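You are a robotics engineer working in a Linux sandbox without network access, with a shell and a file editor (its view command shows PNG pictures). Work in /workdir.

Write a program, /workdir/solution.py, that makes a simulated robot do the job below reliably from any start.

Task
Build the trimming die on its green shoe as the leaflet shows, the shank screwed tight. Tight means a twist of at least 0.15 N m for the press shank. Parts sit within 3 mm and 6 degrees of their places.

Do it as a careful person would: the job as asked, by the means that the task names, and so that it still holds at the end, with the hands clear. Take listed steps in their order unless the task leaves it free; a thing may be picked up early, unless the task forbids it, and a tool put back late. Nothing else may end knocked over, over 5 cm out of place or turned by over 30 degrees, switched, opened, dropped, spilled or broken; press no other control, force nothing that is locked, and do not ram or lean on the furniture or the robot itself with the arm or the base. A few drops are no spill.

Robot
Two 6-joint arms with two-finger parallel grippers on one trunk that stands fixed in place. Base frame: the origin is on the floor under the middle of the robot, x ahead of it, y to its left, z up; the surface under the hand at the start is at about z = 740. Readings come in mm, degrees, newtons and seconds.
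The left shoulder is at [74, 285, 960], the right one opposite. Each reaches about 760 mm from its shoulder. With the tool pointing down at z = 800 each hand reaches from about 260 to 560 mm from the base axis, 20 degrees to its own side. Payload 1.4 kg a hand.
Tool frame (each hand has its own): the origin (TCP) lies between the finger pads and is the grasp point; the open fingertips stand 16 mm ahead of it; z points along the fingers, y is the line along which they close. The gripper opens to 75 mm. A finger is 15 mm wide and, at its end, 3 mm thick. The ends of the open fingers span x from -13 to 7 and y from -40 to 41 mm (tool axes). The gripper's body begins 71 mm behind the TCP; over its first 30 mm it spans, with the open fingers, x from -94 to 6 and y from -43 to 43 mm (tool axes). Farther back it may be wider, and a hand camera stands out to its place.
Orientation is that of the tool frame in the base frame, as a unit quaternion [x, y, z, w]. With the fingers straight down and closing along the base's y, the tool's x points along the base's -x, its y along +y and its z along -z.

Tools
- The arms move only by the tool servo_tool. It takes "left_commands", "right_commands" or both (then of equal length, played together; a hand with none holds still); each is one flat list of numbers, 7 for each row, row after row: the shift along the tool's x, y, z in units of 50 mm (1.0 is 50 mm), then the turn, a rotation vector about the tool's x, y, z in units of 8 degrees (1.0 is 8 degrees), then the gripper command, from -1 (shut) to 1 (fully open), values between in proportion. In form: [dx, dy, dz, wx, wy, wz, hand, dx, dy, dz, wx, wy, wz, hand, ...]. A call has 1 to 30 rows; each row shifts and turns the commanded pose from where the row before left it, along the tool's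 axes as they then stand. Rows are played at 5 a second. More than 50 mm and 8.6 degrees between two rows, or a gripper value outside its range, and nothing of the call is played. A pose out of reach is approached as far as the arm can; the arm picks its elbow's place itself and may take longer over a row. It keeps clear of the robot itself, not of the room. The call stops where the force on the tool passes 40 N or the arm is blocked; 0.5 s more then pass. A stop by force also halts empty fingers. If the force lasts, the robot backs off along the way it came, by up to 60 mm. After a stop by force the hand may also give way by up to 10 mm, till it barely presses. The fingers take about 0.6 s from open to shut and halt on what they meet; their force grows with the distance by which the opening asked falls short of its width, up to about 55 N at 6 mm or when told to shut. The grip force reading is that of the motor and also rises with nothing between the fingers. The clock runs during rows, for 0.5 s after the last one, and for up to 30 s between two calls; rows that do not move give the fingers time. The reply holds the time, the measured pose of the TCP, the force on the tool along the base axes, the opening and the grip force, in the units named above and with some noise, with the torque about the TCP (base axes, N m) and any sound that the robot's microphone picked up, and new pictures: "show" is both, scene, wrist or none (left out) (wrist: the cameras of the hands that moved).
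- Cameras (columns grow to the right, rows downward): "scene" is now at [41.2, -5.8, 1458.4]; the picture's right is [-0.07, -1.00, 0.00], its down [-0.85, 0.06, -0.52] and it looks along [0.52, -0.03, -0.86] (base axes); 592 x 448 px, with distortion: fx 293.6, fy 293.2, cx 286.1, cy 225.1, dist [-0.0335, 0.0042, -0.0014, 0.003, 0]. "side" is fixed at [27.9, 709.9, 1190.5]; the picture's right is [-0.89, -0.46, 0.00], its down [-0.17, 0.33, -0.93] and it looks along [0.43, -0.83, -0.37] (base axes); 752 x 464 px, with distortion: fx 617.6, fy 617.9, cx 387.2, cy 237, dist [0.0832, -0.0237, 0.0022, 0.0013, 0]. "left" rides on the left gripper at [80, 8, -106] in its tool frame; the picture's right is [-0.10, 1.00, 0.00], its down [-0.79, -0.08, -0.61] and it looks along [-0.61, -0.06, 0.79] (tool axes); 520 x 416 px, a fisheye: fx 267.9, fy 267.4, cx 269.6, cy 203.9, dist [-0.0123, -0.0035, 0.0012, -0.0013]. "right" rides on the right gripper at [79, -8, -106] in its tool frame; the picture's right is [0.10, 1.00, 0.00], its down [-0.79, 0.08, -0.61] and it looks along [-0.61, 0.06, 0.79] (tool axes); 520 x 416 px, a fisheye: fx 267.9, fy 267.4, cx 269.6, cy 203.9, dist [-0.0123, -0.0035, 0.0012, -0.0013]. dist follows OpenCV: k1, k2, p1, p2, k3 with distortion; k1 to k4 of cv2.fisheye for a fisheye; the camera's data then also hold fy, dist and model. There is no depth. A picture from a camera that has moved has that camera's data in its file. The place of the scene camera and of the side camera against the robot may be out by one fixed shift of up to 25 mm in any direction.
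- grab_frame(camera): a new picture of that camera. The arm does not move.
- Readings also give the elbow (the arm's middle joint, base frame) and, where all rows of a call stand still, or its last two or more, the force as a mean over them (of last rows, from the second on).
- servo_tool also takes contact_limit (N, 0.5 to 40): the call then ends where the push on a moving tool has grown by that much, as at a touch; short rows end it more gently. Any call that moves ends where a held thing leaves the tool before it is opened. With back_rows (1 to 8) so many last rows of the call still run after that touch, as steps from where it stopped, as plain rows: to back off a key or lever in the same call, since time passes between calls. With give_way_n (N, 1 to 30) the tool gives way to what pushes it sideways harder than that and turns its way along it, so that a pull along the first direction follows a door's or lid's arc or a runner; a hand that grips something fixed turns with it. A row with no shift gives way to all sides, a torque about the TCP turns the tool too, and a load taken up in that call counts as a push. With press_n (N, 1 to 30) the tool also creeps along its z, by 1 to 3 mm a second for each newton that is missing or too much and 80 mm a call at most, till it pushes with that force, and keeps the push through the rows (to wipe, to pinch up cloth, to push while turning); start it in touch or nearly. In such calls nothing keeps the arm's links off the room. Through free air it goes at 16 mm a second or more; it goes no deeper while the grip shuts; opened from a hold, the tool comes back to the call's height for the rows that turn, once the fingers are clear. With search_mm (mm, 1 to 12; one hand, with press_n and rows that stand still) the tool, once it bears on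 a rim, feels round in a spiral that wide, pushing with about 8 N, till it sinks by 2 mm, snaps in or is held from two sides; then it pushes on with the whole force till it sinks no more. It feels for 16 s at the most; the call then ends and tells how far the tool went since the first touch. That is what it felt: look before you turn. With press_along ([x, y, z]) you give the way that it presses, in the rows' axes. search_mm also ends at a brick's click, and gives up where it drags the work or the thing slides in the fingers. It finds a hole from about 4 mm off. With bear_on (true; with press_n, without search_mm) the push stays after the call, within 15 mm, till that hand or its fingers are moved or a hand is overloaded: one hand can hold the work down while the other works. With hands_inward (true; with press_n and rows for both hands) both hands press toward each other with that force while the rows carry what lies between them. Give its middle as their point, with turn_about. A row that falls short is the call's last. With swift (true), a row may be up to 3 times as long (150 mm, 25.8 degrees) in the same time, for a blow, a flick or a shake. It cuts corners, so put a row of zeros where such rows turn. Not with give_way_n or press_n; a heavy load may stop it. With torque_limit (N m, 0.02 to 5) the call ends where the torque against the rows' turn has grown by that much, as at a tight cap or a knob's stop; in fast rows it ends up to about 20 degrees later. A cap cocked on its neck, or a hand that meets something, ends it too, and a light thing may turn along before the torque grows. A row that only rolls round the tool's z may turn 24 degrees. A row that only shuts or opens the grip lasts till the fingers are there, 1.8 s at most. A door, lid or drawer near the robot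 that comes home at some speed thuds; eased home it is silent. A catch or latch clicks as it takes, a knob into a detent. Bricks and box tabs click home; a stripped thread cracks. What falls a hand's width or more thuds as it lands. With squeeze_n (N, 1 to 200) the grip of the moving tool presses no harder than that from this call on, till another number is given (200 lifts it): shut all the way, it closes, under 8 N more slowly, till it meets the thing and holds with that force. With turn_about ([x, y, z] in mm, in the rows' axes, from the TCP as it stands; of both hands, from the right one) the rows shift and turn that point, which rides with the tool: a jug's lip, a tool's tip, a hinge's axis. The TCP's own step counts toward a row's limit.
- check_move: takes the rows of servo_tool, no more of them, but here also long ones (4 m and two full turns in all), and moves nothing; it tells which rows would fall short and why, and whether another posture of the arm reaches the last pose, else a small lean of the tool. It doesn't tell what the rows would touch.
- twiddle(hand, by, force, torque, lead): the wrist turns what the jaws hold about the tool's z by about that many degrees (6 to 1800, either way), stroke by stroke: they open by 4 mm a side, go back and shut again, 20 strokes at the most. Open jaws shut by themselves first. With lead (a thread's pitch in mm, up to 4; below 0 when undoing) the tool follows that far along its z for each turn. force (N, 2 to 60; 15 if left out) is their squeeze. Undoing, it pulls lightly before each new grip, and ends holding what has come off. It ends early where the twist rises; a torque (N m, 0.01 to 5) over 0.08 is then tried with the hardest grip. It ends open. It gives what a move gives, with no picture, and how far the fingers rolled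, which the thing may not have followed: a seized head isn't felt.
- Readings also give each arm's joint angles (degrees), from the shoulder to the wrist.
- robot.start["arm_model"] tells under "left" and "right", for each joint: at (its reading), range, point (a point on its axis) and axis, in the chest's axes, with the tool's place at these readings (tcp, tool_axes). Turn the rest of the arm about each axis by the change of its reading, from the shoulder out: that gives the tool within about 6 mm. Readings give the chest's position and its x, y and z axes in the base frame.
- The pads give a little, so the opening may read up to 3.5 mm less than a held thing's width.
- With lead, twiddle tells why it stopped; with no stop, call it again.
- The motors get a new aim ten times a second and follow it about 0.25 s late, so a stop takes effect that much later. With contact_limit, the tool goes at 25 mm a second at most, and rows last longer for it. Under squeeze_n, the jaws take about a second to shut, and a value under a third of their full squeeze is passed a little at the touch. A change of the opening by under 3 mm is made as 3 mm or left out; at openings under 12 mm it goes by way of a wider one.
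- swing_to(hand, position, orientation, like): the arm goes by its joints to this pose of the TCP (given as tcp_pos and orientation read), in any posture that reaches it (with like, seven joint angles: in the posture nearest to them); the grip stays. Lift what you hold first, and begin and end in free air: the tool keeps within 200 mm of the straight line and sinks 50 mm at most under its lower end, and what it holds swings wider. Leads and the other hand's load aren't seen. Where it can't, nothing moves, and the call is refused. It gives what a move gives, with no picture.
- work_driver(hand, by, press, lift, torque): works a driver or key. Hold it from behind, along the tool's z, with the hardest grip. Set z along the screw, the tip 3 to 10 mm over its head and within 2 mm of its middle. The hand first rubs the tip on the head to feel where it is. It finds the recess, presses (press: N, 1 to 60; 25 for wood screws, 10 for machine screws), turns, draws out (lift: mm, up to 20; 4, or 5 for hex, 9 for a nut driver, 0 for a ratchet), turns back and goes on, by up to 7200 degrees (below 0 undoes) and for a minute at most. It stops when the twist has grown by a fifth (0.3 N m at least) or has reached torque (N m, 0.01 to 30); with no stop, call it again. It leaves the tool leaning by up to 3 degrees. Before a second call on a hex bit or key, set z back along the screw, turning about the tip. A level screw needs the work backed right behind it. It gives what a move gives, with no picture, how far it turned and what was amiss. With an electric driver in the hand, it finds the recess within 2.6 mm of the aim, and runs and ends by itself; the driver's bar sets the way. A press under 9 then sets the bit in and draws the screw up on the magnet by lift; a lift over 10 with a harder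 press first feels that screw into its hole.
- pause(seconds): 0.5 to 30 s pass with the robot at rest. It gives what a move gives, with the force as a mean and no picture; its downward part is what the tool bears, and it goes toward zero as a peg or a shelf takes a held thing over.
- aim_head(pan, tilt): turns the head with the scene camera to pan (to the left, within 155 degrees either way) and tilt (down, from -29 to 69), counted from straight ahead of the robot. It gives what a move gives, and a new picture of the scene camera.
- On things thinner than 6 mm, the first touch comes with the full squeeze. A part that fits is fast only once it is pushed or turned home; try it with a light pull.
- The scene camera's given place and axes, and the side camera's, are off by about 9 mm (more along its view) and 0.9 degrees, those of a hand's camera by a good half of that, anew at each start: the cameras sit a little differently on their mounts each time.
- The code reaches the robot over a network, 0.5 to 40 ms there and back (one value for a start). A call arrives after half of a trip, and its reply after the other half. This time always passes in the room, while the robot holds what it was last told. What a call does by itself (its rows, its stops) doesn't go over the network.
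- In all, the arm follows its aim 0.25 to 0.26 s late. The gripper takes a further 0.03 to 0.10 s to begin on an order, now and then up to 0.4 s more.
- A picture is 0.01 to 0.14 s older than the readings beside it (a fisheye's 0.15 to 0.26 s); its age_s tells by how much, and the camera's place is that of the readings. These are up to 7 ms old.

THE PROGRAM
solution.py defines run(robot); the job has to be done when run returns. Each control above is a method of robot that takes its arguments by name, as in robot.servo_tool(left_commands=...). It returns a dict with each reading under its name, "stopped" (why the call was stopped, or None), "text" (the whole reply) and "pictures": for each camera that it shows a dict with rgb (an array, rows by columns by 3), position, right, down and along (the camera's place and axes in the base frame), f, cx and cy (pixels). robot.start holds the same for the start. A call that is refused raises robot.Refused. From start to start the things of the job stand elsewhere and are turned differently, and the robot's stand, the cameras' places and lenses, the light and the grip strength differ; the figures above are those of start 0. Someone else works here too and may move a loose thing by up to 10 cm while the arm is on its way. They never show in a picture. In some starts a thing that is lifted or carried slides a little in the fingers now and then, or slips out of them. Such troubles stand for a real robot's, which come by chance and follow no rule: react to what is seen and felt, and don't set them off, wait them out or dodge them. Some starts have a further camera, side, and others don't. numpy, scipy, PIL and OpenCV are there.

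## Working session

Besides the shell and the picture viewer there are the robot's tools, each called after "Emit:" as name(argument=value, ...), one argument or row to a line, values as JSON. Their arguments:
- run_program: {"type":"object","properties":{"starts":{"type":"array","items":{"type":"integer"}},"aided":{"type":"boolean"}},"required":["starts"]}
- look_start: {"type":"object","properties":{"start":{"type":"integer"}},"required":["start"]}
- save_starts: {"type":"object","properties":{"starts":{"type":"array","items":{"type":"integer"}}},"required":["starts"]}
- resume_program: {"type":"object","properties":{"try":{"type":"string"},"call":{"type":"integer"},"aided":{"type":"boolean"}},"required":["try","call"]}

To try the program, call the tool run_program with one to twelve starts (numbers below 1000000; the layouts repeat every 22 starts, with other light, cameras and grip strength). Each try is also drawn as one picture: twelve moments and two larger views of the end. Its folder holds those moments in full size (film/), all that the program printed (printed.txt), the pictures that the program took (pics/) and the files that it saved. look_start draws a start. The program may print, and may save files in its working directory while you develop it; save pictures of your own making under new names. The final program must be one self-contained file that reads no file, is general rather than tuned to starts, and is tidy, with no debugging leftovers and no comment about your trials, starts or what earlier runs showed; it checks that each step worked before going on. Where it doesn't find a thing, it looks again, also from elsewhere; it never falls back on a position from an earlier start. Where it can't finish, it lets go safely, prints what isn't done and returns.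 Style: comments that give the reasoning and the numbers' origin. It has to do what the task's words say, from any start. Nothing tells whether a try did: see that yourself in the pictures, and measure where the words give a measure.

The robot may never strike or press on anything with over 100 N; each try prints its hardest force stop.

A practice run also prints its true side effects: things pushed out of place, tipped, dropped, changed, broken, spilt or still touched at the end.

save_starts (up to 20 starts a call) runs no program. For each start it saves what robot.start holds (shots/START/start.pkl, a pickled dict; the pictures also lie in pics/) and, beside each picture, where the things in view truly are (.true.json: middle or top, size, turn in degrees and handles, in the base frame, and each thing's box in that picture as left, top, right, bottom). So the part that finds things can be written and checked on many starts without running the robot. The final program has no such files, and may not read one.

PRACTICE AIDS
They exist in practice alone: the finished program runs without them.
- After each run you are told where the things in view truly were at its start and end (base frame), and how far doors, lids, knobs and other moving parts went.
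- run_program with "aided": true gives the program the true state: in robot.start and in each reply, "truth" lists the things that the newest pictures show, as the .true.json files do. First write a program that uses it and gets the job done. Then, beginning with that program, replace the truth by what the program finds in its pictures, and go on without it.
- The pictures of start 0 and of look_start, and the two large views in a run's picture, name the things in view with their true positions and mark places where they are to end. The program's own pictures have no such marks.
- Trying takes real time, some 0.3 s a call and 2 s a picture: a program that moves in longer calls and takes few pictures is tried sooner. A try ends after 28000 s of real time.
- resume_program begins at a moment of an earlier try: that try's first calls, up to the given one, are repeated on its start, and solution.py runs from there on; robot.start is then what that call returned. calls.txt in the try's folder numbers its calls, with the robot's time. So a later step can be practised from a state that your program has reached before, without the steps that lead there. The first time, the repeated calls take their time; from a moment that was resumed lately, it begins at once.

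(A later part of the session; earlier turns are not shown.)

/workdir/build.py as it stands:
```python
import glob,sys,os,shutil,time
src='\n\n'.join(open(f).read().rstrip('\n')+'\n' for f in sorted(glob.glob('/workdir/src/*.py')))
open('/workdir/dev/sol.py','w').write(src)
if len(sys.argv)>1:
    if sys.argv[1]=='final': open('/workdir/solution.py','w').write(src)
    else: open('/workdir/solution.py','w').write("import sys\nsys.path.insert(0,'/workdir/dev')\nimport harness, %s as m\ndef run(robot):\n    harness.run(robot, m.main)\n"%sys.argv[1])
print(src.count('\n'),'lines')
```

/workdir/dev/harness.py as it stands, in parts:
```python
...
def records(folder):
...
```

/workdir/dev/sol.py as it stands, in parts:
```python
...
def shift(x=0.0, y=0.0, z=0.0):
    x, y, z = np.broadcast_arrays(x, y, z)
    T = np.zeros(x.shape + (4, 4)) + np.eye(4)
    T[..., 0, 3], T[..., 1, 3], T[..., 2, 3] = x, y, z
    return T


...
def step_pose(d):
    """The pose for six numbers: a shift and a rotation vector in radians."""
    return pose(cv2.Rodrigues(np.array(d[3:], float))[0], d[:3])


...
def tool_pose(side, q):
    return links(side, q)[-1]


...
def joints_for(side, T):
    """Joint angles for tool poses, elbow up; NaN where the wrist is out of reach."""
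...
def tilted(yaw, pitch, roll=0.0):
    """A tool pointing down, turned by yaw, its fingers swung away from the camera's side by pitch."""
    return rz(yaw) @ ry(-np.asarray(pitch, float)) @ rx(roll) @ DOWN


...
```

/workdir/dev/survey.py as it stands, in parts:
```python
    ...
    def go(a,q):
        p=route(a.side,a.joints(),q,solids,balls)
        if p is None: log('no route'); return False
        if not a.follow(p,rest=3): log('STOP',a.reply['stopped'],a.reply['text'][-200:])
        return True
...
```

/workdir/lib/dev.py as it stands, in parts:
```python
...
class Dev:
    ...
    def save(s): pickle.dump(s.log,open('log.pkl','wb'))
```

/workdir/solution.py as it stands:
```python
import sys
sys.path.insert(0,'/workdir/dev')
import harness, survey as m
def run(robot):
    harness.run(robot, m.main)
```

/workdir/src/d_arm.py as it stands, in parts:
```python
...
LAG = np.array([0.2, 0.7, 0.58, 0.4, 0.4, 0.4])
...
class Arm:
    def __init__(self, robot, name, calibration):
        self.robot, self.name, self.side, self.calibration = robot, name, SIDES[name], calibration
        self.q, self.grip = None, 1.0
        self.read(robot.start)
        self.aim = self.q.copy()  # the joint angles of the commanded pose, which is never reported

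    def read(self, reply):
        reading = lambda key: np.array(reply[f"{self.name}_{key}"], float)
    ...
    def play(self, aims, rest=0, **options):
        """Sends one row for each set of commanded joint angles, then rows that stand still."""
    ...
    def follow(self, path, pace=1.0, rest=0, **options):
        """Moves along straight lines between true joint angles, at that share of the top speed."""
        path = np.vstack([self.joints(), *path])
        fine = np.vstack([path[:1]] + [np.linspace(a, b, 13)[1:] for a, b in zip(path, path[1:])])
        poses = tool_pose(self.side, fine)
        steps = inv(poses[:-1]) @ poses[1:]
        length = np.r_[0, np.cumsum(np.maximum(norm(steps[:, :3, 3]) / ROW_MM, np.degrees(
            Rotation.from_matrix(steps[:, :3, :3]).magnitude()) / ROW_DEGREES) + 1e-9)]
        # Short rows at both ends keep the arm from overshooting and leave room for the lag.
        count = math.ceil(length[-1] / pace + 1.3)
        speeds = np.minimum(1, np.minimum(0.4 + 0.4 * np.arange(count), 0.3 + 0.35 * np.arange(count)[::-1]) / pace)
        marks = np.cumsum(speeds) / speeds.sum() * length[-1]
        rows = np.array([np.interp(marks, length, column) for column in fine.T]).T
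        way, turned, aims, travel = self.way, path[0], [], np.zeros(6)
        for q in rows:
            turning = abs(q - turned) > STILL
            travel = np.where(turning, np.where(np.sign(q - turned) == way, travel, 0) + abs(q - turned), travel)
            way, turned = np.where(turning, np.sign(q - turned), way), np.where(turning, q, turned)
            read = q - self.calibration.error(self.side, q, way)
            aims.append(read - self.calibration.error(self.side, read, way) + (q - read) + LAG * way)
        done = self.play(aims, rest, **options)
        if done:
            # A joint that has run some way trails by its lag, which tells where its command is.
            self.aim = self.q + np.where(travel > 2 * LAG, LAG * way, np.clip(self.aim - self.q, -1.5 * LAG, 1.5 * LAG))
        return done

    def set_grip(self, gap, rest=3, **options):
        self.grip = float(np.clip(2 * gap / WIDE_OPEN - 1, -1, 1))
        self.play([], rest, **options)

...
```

Emit:
run_program(
  starts=[13],
)

```text
start 13: the program ran to its end; ended at 184 s after 91 calls; force stops 0; side effects: none; picture: runs/008_start13/film.png
truly, at the start (base frame, mm): die shoe middle [480.0, 30.0, 768.0], turned -90.0 degrees; dowel pin middle [386.0, -122.0, 774.0], turned 107.0 degrees; dowel pin middle [277.0, -265.0, 762.0], turned -36.0 degrees; dowel pin middle [272.0, -343.0, 762.0], turned 178.0 degrees; dowel pin middle [394.0, 11.0, 774.0], turned 74.0 degrees; die block middle [316.0, 392.0, 761.0], turned -95.0 degrees; guide pillar middle [546.0, -185.0, 819.0], turned -90.0 degrees; stop collar middle [273.0, -308.0, 752.0], turned 78.0 degrees; die spring middle [352.0, -71.0, 766.0], turned -12.0 degrees; guide bush middle [310.0,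 0.0, 761.0], turned -16.0 degrees; die block middle [310.0, 229.0, 761.0], turned -29.0 degrees; guide pillar middle [546.0, -285.0, 819.0], turned -90.0 degrees; stop collar middle [443.0, -274.0, 764.0], turned -144.0 degrees; die spring middle [337.0, -391.0, 754.0], turned 35.0 degrees; guide bush middle [430.0, -345.0, 761.0], turned -105.0 degrees; stripper plate middle [435.0, 290.0, 764.0], turned -90.0 degrees
truly, at the end (base frame, mm): die shoe middle [480.0, 30.0, 768.0], turned -90.0 degrees; dowel pin middle [386.0, -122.0, 774.0], turned 107.0 degrees; dowel pin middle [277.0, -265.0, 762.0], turned -36.0 degrees; dowel pin middle [272.0, -343.0, 762.0], turned 178.0 degrees; dowel pin middle [394.0, 11.0, 774.0], turned 74.0 degrees; die block middle [316.0, 392.0, 761.0], turned -95.0 degrees; guide pillar middle [546.0, -185.0, 819.0], turned -90.0 degrees; stop collar middle [273.0, -308.0, 752.0], turned 78.0 degrees; die spring middle [352.0, -71.0, 766.0], turned -12.0 degrees; guide bush middle [310.0, 0.0, 761.0], turned -16.0 degrees; die block middle [310.0, 229.0, 761.0], turned -29.0 degrees; guide pillar middle [546.0, -285.0, 819.0], turned -90.0 degrees; stop collar middle [443.0, -274.0, 764.0], turned -144.0 degrees; die spring middle [337.0, -391.0, 754.0], turned 35.0 degrees; guide bush middle [430.0, -345.0, 761.0], turned -105.0 degrees; stripper plate middle [435.0, 290.0, 764.0], turned -90.0 degrees
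shoe [476.64  43.97  91.91]
calls 91 clock 184.4 cpu 3
```

```bash
cd /workdir; cat runs/008_start13/log.txt; cat > dev/mont.py <<'E'
import sys,glob,cv2,numpy as np
def mont(ims,cols,scale=1,out='/workdir/tmp/a.png'):
    ims=[cv2.resize(i,None,fx=scale,fy=scale,interpolation=cv2.INTER_AREA if scale<1 else cv2.INTER_CUBIC) for i in ims]
    h=max(i.shape[0] for i in ims); w=max(i.shape[1] for i in ims)
    ims=[cv2.copyMakeBorder(i,0,h-i.shape[0],0,w-i.shape[1],0) for i in ims]+[np.zeros((h,w,3),np.uint8)]*(-len(ims)%cols)
    cv2.imwrite(out,np.vstack([np.hstack(ims[i:i+cols]) for i in range(0,len(ims),cols)]))
E
python3 -c "
import sys; sys.path[:0]=['dev']
from mont import *
F=sorted(glob.glob('runs/008_start13/pics/*.png'))[3:]; print(len(F),F[:3])
mont([cv2.imread(f)[:330] for f in F[:20]],5,.6)"
```

```text
shoe [469.47  42.6  785.6 ] 90.12652009762012 0.7451487031323869
left 0 False 0.82 208 True [-23.75 -14.34  12.14] miss [-1.68  0.16  0.38  1.61 -0.76  0.75]
left 1 False 0.82 269 True [ 6.57  4.32 -5.37] miss [ 0.13  0.2  -1.25  0.94  0.51  0.62]
left 2 False 0.77 226 True [-1.59 -4.5   2.  ] miss [-0.2  -1.19  1.02 -0.16 -0.62 -0.75]
left 3 None 0.79 248 True [ 3.48  0.53 -0.47] miss [ 0.42  0.92 -0.96  0.55 -0.22  0.93]
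left 4 None 0.76 269 True [ 0.29  0.11 -4.38] miss [-0.12 -1.08  1.01 -0.77 -0.06 -0.49]
left 5 None 0.74 269 True [ 0.4   3.42 -2.43] miss [ 0.44 -0.12 -0.24 -0.    0.23  0.38]
left 6 None 0.75 269 True [-2.87  0.82  1.69] miss [-0.25 -0.61  0.19 -0.14 -0.03  0.19]
left 7 None 0.82 269 True [ 0.08 -0.87  0.99] miss [-0.48 -0.19  0.18 -0.16 -0.72  0.39]
left (290, 130) [ 278.68  120.71 1066.36] 0.83 219 True
left (290, 430) [ 293.87  415.87 1066.36] 0.00 0 False
left (430, 450) [ 395.45  494.68 1061.65] 0.00 0 False
left (600, 450) [ 508.93  472.6  1078.63] 0.00 0 False
left (720, 330) [ 512.11  304.01 1066.82] 0.80 26 False
left (560, 200) [ 531.    233.83 1063.98] 0.81 66 True
left (430, 280) [ 333.99  274.55 1054.71] 0.75 267 True
left (400, 20) [ 390.4    63.51 1063.98] 0.73 233 True
left (640, 60) [ 477.49  103.5  1088.26] 0.81 151 True
right 0 False 0.74 229 True [-15.83 -22.56  -0.23] miss [ 0.58 -0.41 -1.81  2.2  -2.78  2.1 ]
right 1 False 0.34 248 False [ 4.85 10.15 -2.02] miss [-0.03 -0.1   1.48 -1.45 -0.12  0.24]
right 2 False 0.81 225 True [13.21 17.54  9.83] miss [-0.23 -0.01 -0.68 -0.99  1.11 -1.13]
right 3 None 0.76 248 True [-7.03 -3.72  2.49] miss [-0.1  -0.06  1.86 -2.44 -0.66 -0.18]
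right 4 None 0.79 269 True [-0.84  0.13 -1.18] miss [ 0.3  -1.1   0.42 -0.55  0.42 -0.54]
right 5 None 0.81 250 True [-4.52  2.42 -2.09] miss [-0.02  0.4  -1.26  1.02 -0.18  0.09]
right 6 None 0.71 262 True [1.89 1.72 0.54] miss [ 0.02  0.5   0.17 -0.41  0.13  0.04]
right 7 None 0.79 269 True [-0.1  -0.02 -0.27] miss [-0.35  0.31 -0.47  0.42 -0.22 -0.34]
right (290, 130) [ 288.4  -129.07 1061.81] 0.79 269 True
right (290, 430) [ 290.2  -428.16 1061.81] 0.00 0 False
right (430, 450) [ 394.43 -548.83 1043.45] 0.00 0 False
right (600, 450) [ 502.23 -459.76 1076.84] 0.00 0 False
right (720, 330) [ 547.88 -303.43 1065.82] 0.00 0 False
right (560, 200) [ 505.48 -253.   1066.92] 0.79 33 False
right (430, 280) [ 316.2  -274.94 1050.98] 0.79 269 True
right (400, 20) [ 373.57  -45.84 1082.22] 0.77 248 True
right (640, 60) [ 469.05 -150.24 1077.02] 0.83 166 True
37 ['runs/008_start13/pics/000_side.png', 'runs/008_start13/pics/004_scene.png', 'runs/008_start13/pics/009_left.png']
```

View /workdir/tmp/a.png

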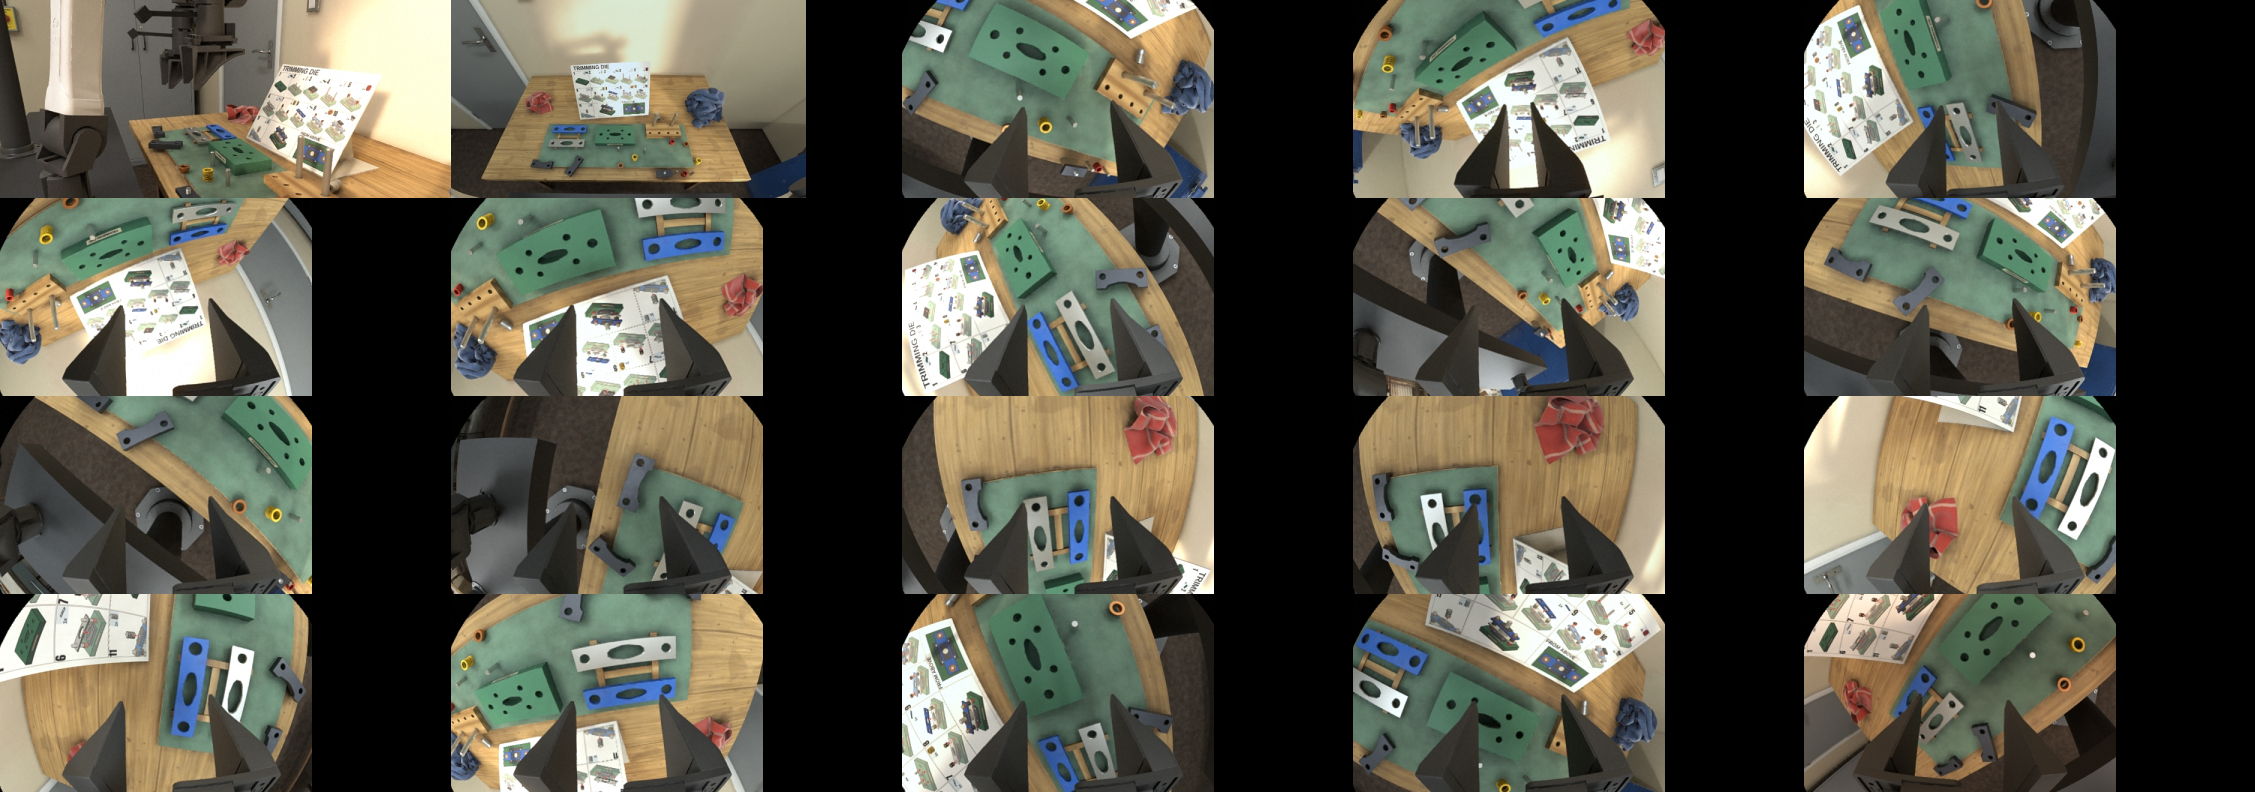

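```bash
cd /workdir; cat > tmp/t.py <<'E'
import sys; sys.path[:0]=['/workdir','/workdir/dev']
from harness import *; from sol import *
L=records('runs/008_start13')
for h,s in SIDES.items():
    rd=lambda r:np.delete(r[h+'_joint angles'],2)
    C=tool_pose(s,rd(L[0][2])); qp=rd(L[0][2]); prev=0
    for n,k,r in L[1:]:
        if h+'_commands' not in k: continue
        Q=[joints_for(s,C)]
        for row in np.reshape(k[h+'_commands'],(-1,7)):
            C=C@step_pose(np.r_[row[:3]*50,np.radians(row[3:6]*8)]); Q.append(joints_for(s,C))
        Q=np.array(Q); d=np.diff(Q,axis=0); d=d[abs(d).max(1)>1e-6]
        print(len(Q)-1,'%.1f'%(r['clock']-prev),'last',d[-1] if len(d) else '','lag',Q[-1]-rd(r)); prev=r['clock']
E
python3 tmp/t.py
```

```text
13 3.2 last [-2.41 -0.23 -0.26  0.09  0.02 -0.8 ] lag [-0.1  -0.74 -0.41  0.2   0.15 -0.14]
30 10.8 last [ 1.24  0.23  0.   -0.32  0.09 -1.13] lag [ 0.28  0.93  0.03 -0.22  0.6  -0.36]
1 0.8 last  lag [ 0.28  0.93  0.03 -0.22  0.6  -0.36]
5 1.5 last  lag [ 0.28  0.93  0.03 -0.22  0.6  -0.36]
20 4.7 last [-0.38 -0.61  0.78 -0.51  0.05  1.86] lag [-0.14 -0.5   0.32 -0.33  0.16  0.41]
5 1.9 last  lag [-0.14 -0.5   0.32 -0.33  0.26  0.41]
19 4.4 last [ 0.08 -0.17  0.11  0.46 -0.13  2.37] lag [ 0.29 -0.47  0.49  0.54 -0.43  0.49]
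5 1.7 last  lag [ 0.39 -0.17  0.19  0.54 -0.33  0.49]
1 1.0 last  lag [ 0.09 -0.17  0.19  0.54 -0.43  0.29]
17 3.9 last [ 0.74  0.62 -0.86  0.61  1.03 -1.21] lag [ 0.41  0.54 -0.54  0.26  0.82 -0.53]
10 2.6 last [-2.09  1.87 -2.5   0.3  -2.13 -2.43] lag [-0.    1.29 -1.89  1.19 -0.31 -0.24]
16 3.7 last [-1.12 -0.56  1.29 -0.08 -1.18  0.42] lag [-0.38 -0.8   0.71 -0.5  -0.94  0.28]
29 6.4 last [ 0.37 -0.48  0.28 -0.18  0.22 -1.76] lag [ 0.11 -0.32  0.53 -0.52  0.35 -0.43]
11 2.8 last [ 2.22 -1.3   1.63 -1.19  2.37  0.21] lag [ 0.35 -0.22  0.48 -0.49  0.66 -0.23]
9 2.4 last [ 1.09  3.57 -2.76  2.23 -0.3   2.49] lag [ 0.24  0.45 -0.69  0.57 -0.53  0.18]
14 3.3 last [-2.09 -0.13  0.13  0.   -0.03  0.08] lag [-0.11 -0.29 -0.04  0.51 -0.55  0.57]
10 2.6 last [ 0.01  0.39  2.49 -2.89  0.    0.01] lag [-0.23  0.77  0.2  -0.21 -0.57 -0.16]
7 2.0 last [ 0.93  4.58 -7.08  3.04  0.72  1.46] lag [ 0.21  0.89 -0.88  0.59  0.51  0.28]
30 6.5 last [-0.01  0.43  2.37 -2.81 -0.   -0.01] lag [-0.14  0.93  0.6  -0.33 -0.62  0.29]
2 1.0 last  lag [-0.14  0.93  0.6  -0.33 -0.62  0.29]
8 2.1 last [ 0.89  1.37 -2.48  3.12  0.25 -0.32] lag [ 0.23  1.05 -1.23  0.99  0.28 -0.22]
21 4.8 last [ 0.35  0.02  0.19 -0.13  0.42 -1.91] lag [ 0.16  0.36  0.4  -0.34  0.49 -0.5 ]
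15 3.6 last [ 0.29 -0.08  0.34 -0.37 -0.58  2.58] lag [ 0.25 -0.88  0.56 -0.62 -0.85  0.26]
30 6.6 last [ 0.91 -0.18  0.36 -1.17  1.39 -6.99] lag [ 0.34 -0.94  0.73 -0.84  0.6  -0.44]
6 1.7 last [ 0.01  0.57  2.26 -2.83  0.    0.  ] lag [ 0.21  1.01  0.63 -0.7   0.51 -0.16]
30 6.6 last [-1.12 -0.17 -0.11  0.47 -0.24  1.17] lag [-0.13 -0.84 -0.24  0.04 -0.51  0.44]
2 0.9 last  lag [-0.13 -0.84 -0.24  0.04 -0.61  0.44]
13 6.3 last [-2.36 -0.22 -0.05 -0.14  0.02 -0.76] lag [-0.37 -0.43 -0.89 -0.34 -0.51 -0.23]
30 93.7 last [-0.18  1.86 -0.74 -1.2  -0.05 -0.19] lag [-0.24  0.58  0.33 -1.32 -0.31 -0.42]
1 0.8 last  lag [-0.24  0.58  0.33 -1.32 -0.31 -0.42]
5 1.5 last  lag [-0.24  0.58  0.33 -1.32 -0.31 -0.42]
17 4.1 last [-0.94 -0.25  0.23 -0.02 -1.08  1.32] lag [-0.33 -0.99  0.45 -0.07 -0.57  0.55]
5 1.9 last  lag [-0.23 -0.79  0.15  0.03 -0.47  0.25]
18 4.2 last [-0.16  0.21 -0.23  0.1  -0.08  2.09] lag [-0.12  0.83 -0.6   0.12 -0.53  0.51]
5 2.1 last  lag [-0.22  0.93 -0.8   0.22 -0.53  0.51]
1 1.0 last  lag [-0.22  0.93 -0.7   0.22 -0.53  0.51]
14 3.3 last [ 1.28 -0.45  0.46  0.23  1.81 -0.4 ] lag [ 0.4  -0.83  0.19  0.69  0.75 -0.25]
11 2.8 last [-2.24 -1.13  2.26 -1.18 -2.5  -1.19] lag [-0.35 -0.69  0.72 -0.33 -0.72 -0.24]
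19 4.3 last [ 1.04 -0.37  0.27 -0.56  0.78 -1.41] lag [ 0.24 -0.64  0.64 -0.72  0.31 -0.37]
16 3.8 last [-0.15  0.09 -0.26  0.5   0.05 -2.28] lag [-0.14  0.37 -0.73  0.38  0.39 -0.45]
30 6.6 last [-0.89 -0.77  0.97 -0.25 -1.09  6.77] lag [ 0.08 -0.42  0.71 -0.64 -0.39  0.76]
7 1.9 last [ 0.01  0.69  2.68 -3.38  0.    0.01] lag [ 0.11  0.05  0.93 -0.78 -0.51  0.72]
30 6.6 last [ 0.46  0.47 -0.42  0.36  0.39 -1.7 ] lag [ 0.29  0.67 -0.9   0.4   0.39 -0.33]
2 0.9 last  lag [ 0.29  0.67 -0.9   0.4   0.39 -0.33]
13 3.2 last [-2.38 -0.13  0.19 -0.03 -0.02  0.05] lag [-0.14 -0.54  0.33  0.03 -0.47 -0.18]
10 2.6 last [-1.    0.32 -0.77 -0.52 -1.14 -2.53] lag [-0.09  0.58 -0.48 -0.36 -0.54 -0.27]
8 2.1 last [ 1.74  1.06 -1.16 -0.97  2.1   0.62] lag [ 0.42  0.59 -0.11 -0.94  0.76  0.62]
30 6.6 last [-0.01  0.34  2.48 -2.82 -0.   -0.01] lag [-0.16  0.77  0.92 -0.65 -0.61  0.59]
3 1.1 last  lag [-0.16  0.77  0.92 -0.75 -0.61  0.49]
7 2.0 last [ 0.65 -0.05  0.49  1.45 -1.76 -0.78] lag [ 0.53 -0.86  0.82  0.16 -0.62 -0.23]
19 4.4 last [ 0.31 -0.17  0.12  0.35  0.55 -1.86] lag [ 0.34 -0.74  0.32  0.49  0.45 -0.15]
11 2.8 last [ 0.88  0.53 -0.73  0.08 -0.65  3.08] lag [ 0.26  0.55 -0.38 -0.05 -0.67  0.41]
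30 6.5 last [ 0.    0.54  2.28 -2.82  0.    0.  ] lag [ 0.25  1.07  0.31 -0.33  0.31 -0.17]
1 0.8 last  lag [ 0.25  1.07  0.31 -0.33  0.31 -0.17]
30 6.5 last [-1.18 -0.16 -0.14  0.46 -0.25  1.16] lag [-0.27 -0.91  0.02  0.19 -0.45  0.56]
```

```bash
cd /workdir; python3 - <<'E'
s=open('src/d_arm.py').read()
old=s[s.index("        done = self.play(aims, rest, **options)"):s.index("    def set_grip")]
new='''        done = self.play(aims, rest, **options)
        if done:
            # A joint that has run some way trails by about its lag, which hints where its command is.
            self.hints += travel > 2 * LAG
            self.aim = self.aim + (travel > 2 * LAG) * (self.q + LAG * way - self.aim) / np.clip(self.hints + 1, 2, 7)
        return done

'''
s=s.replace(old,new)
s=s.replace("""        self.aim = self.q.copy()  # the joint angles of the commanded pose, which is never reported
""","""        self.aim = self.q.copy()  # the joint angles of the commanded pose, which is never reported
        self.hints = np.zeros(6)
""").replace("""                self.aim = self.q.copy()
                return False""","""                self.aim, self.hints = self.q.copy(), np.zeros(6)
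                return False""")
open('src/d_arm.py','w').write(s)
s=open('dev/survey.py').read()
s+='''    if int(os.getcwd().split('start')[-1]) in (1,2,3):
        a=arms[1]; go(a,joints_for(-1,shift(430,-200,960)@tilted(20,15))); out=[]
        for step,n in ((.15,20),(-.15,20),(.6,8),(-.6,8),(2,3),(-2,3)):
            for i in range(n):
                a.play([a.aim+step*np.array([1,1,-1,1,1,1])*.5,a.aim+step*np.array([1,1,-1,1,1,1])]); out.append(np.r_[step,a.aim,a.q])
        for i in range(8):
            c=a.aim+np.random.default_rng(i).normal(0,1.,6)*[1,.5,1,1,1,1]
            amp=np.array([1.9,-1.7,1.45,-1.25,1.05,-.85,.6,-.3,0])
            a.play([c+LAG*k*np.array([1,1,-1,1,1,1]) for k in np.repeat(amp,1+i%2)],rest=1); out.append(np.r_[100+i%2,a.aim,a.q])
        np.save('fric.npy',out)
'''
open('dev/survey.py','w').write(s)
E
python3 build.py survey
```

```text
886 lines
```

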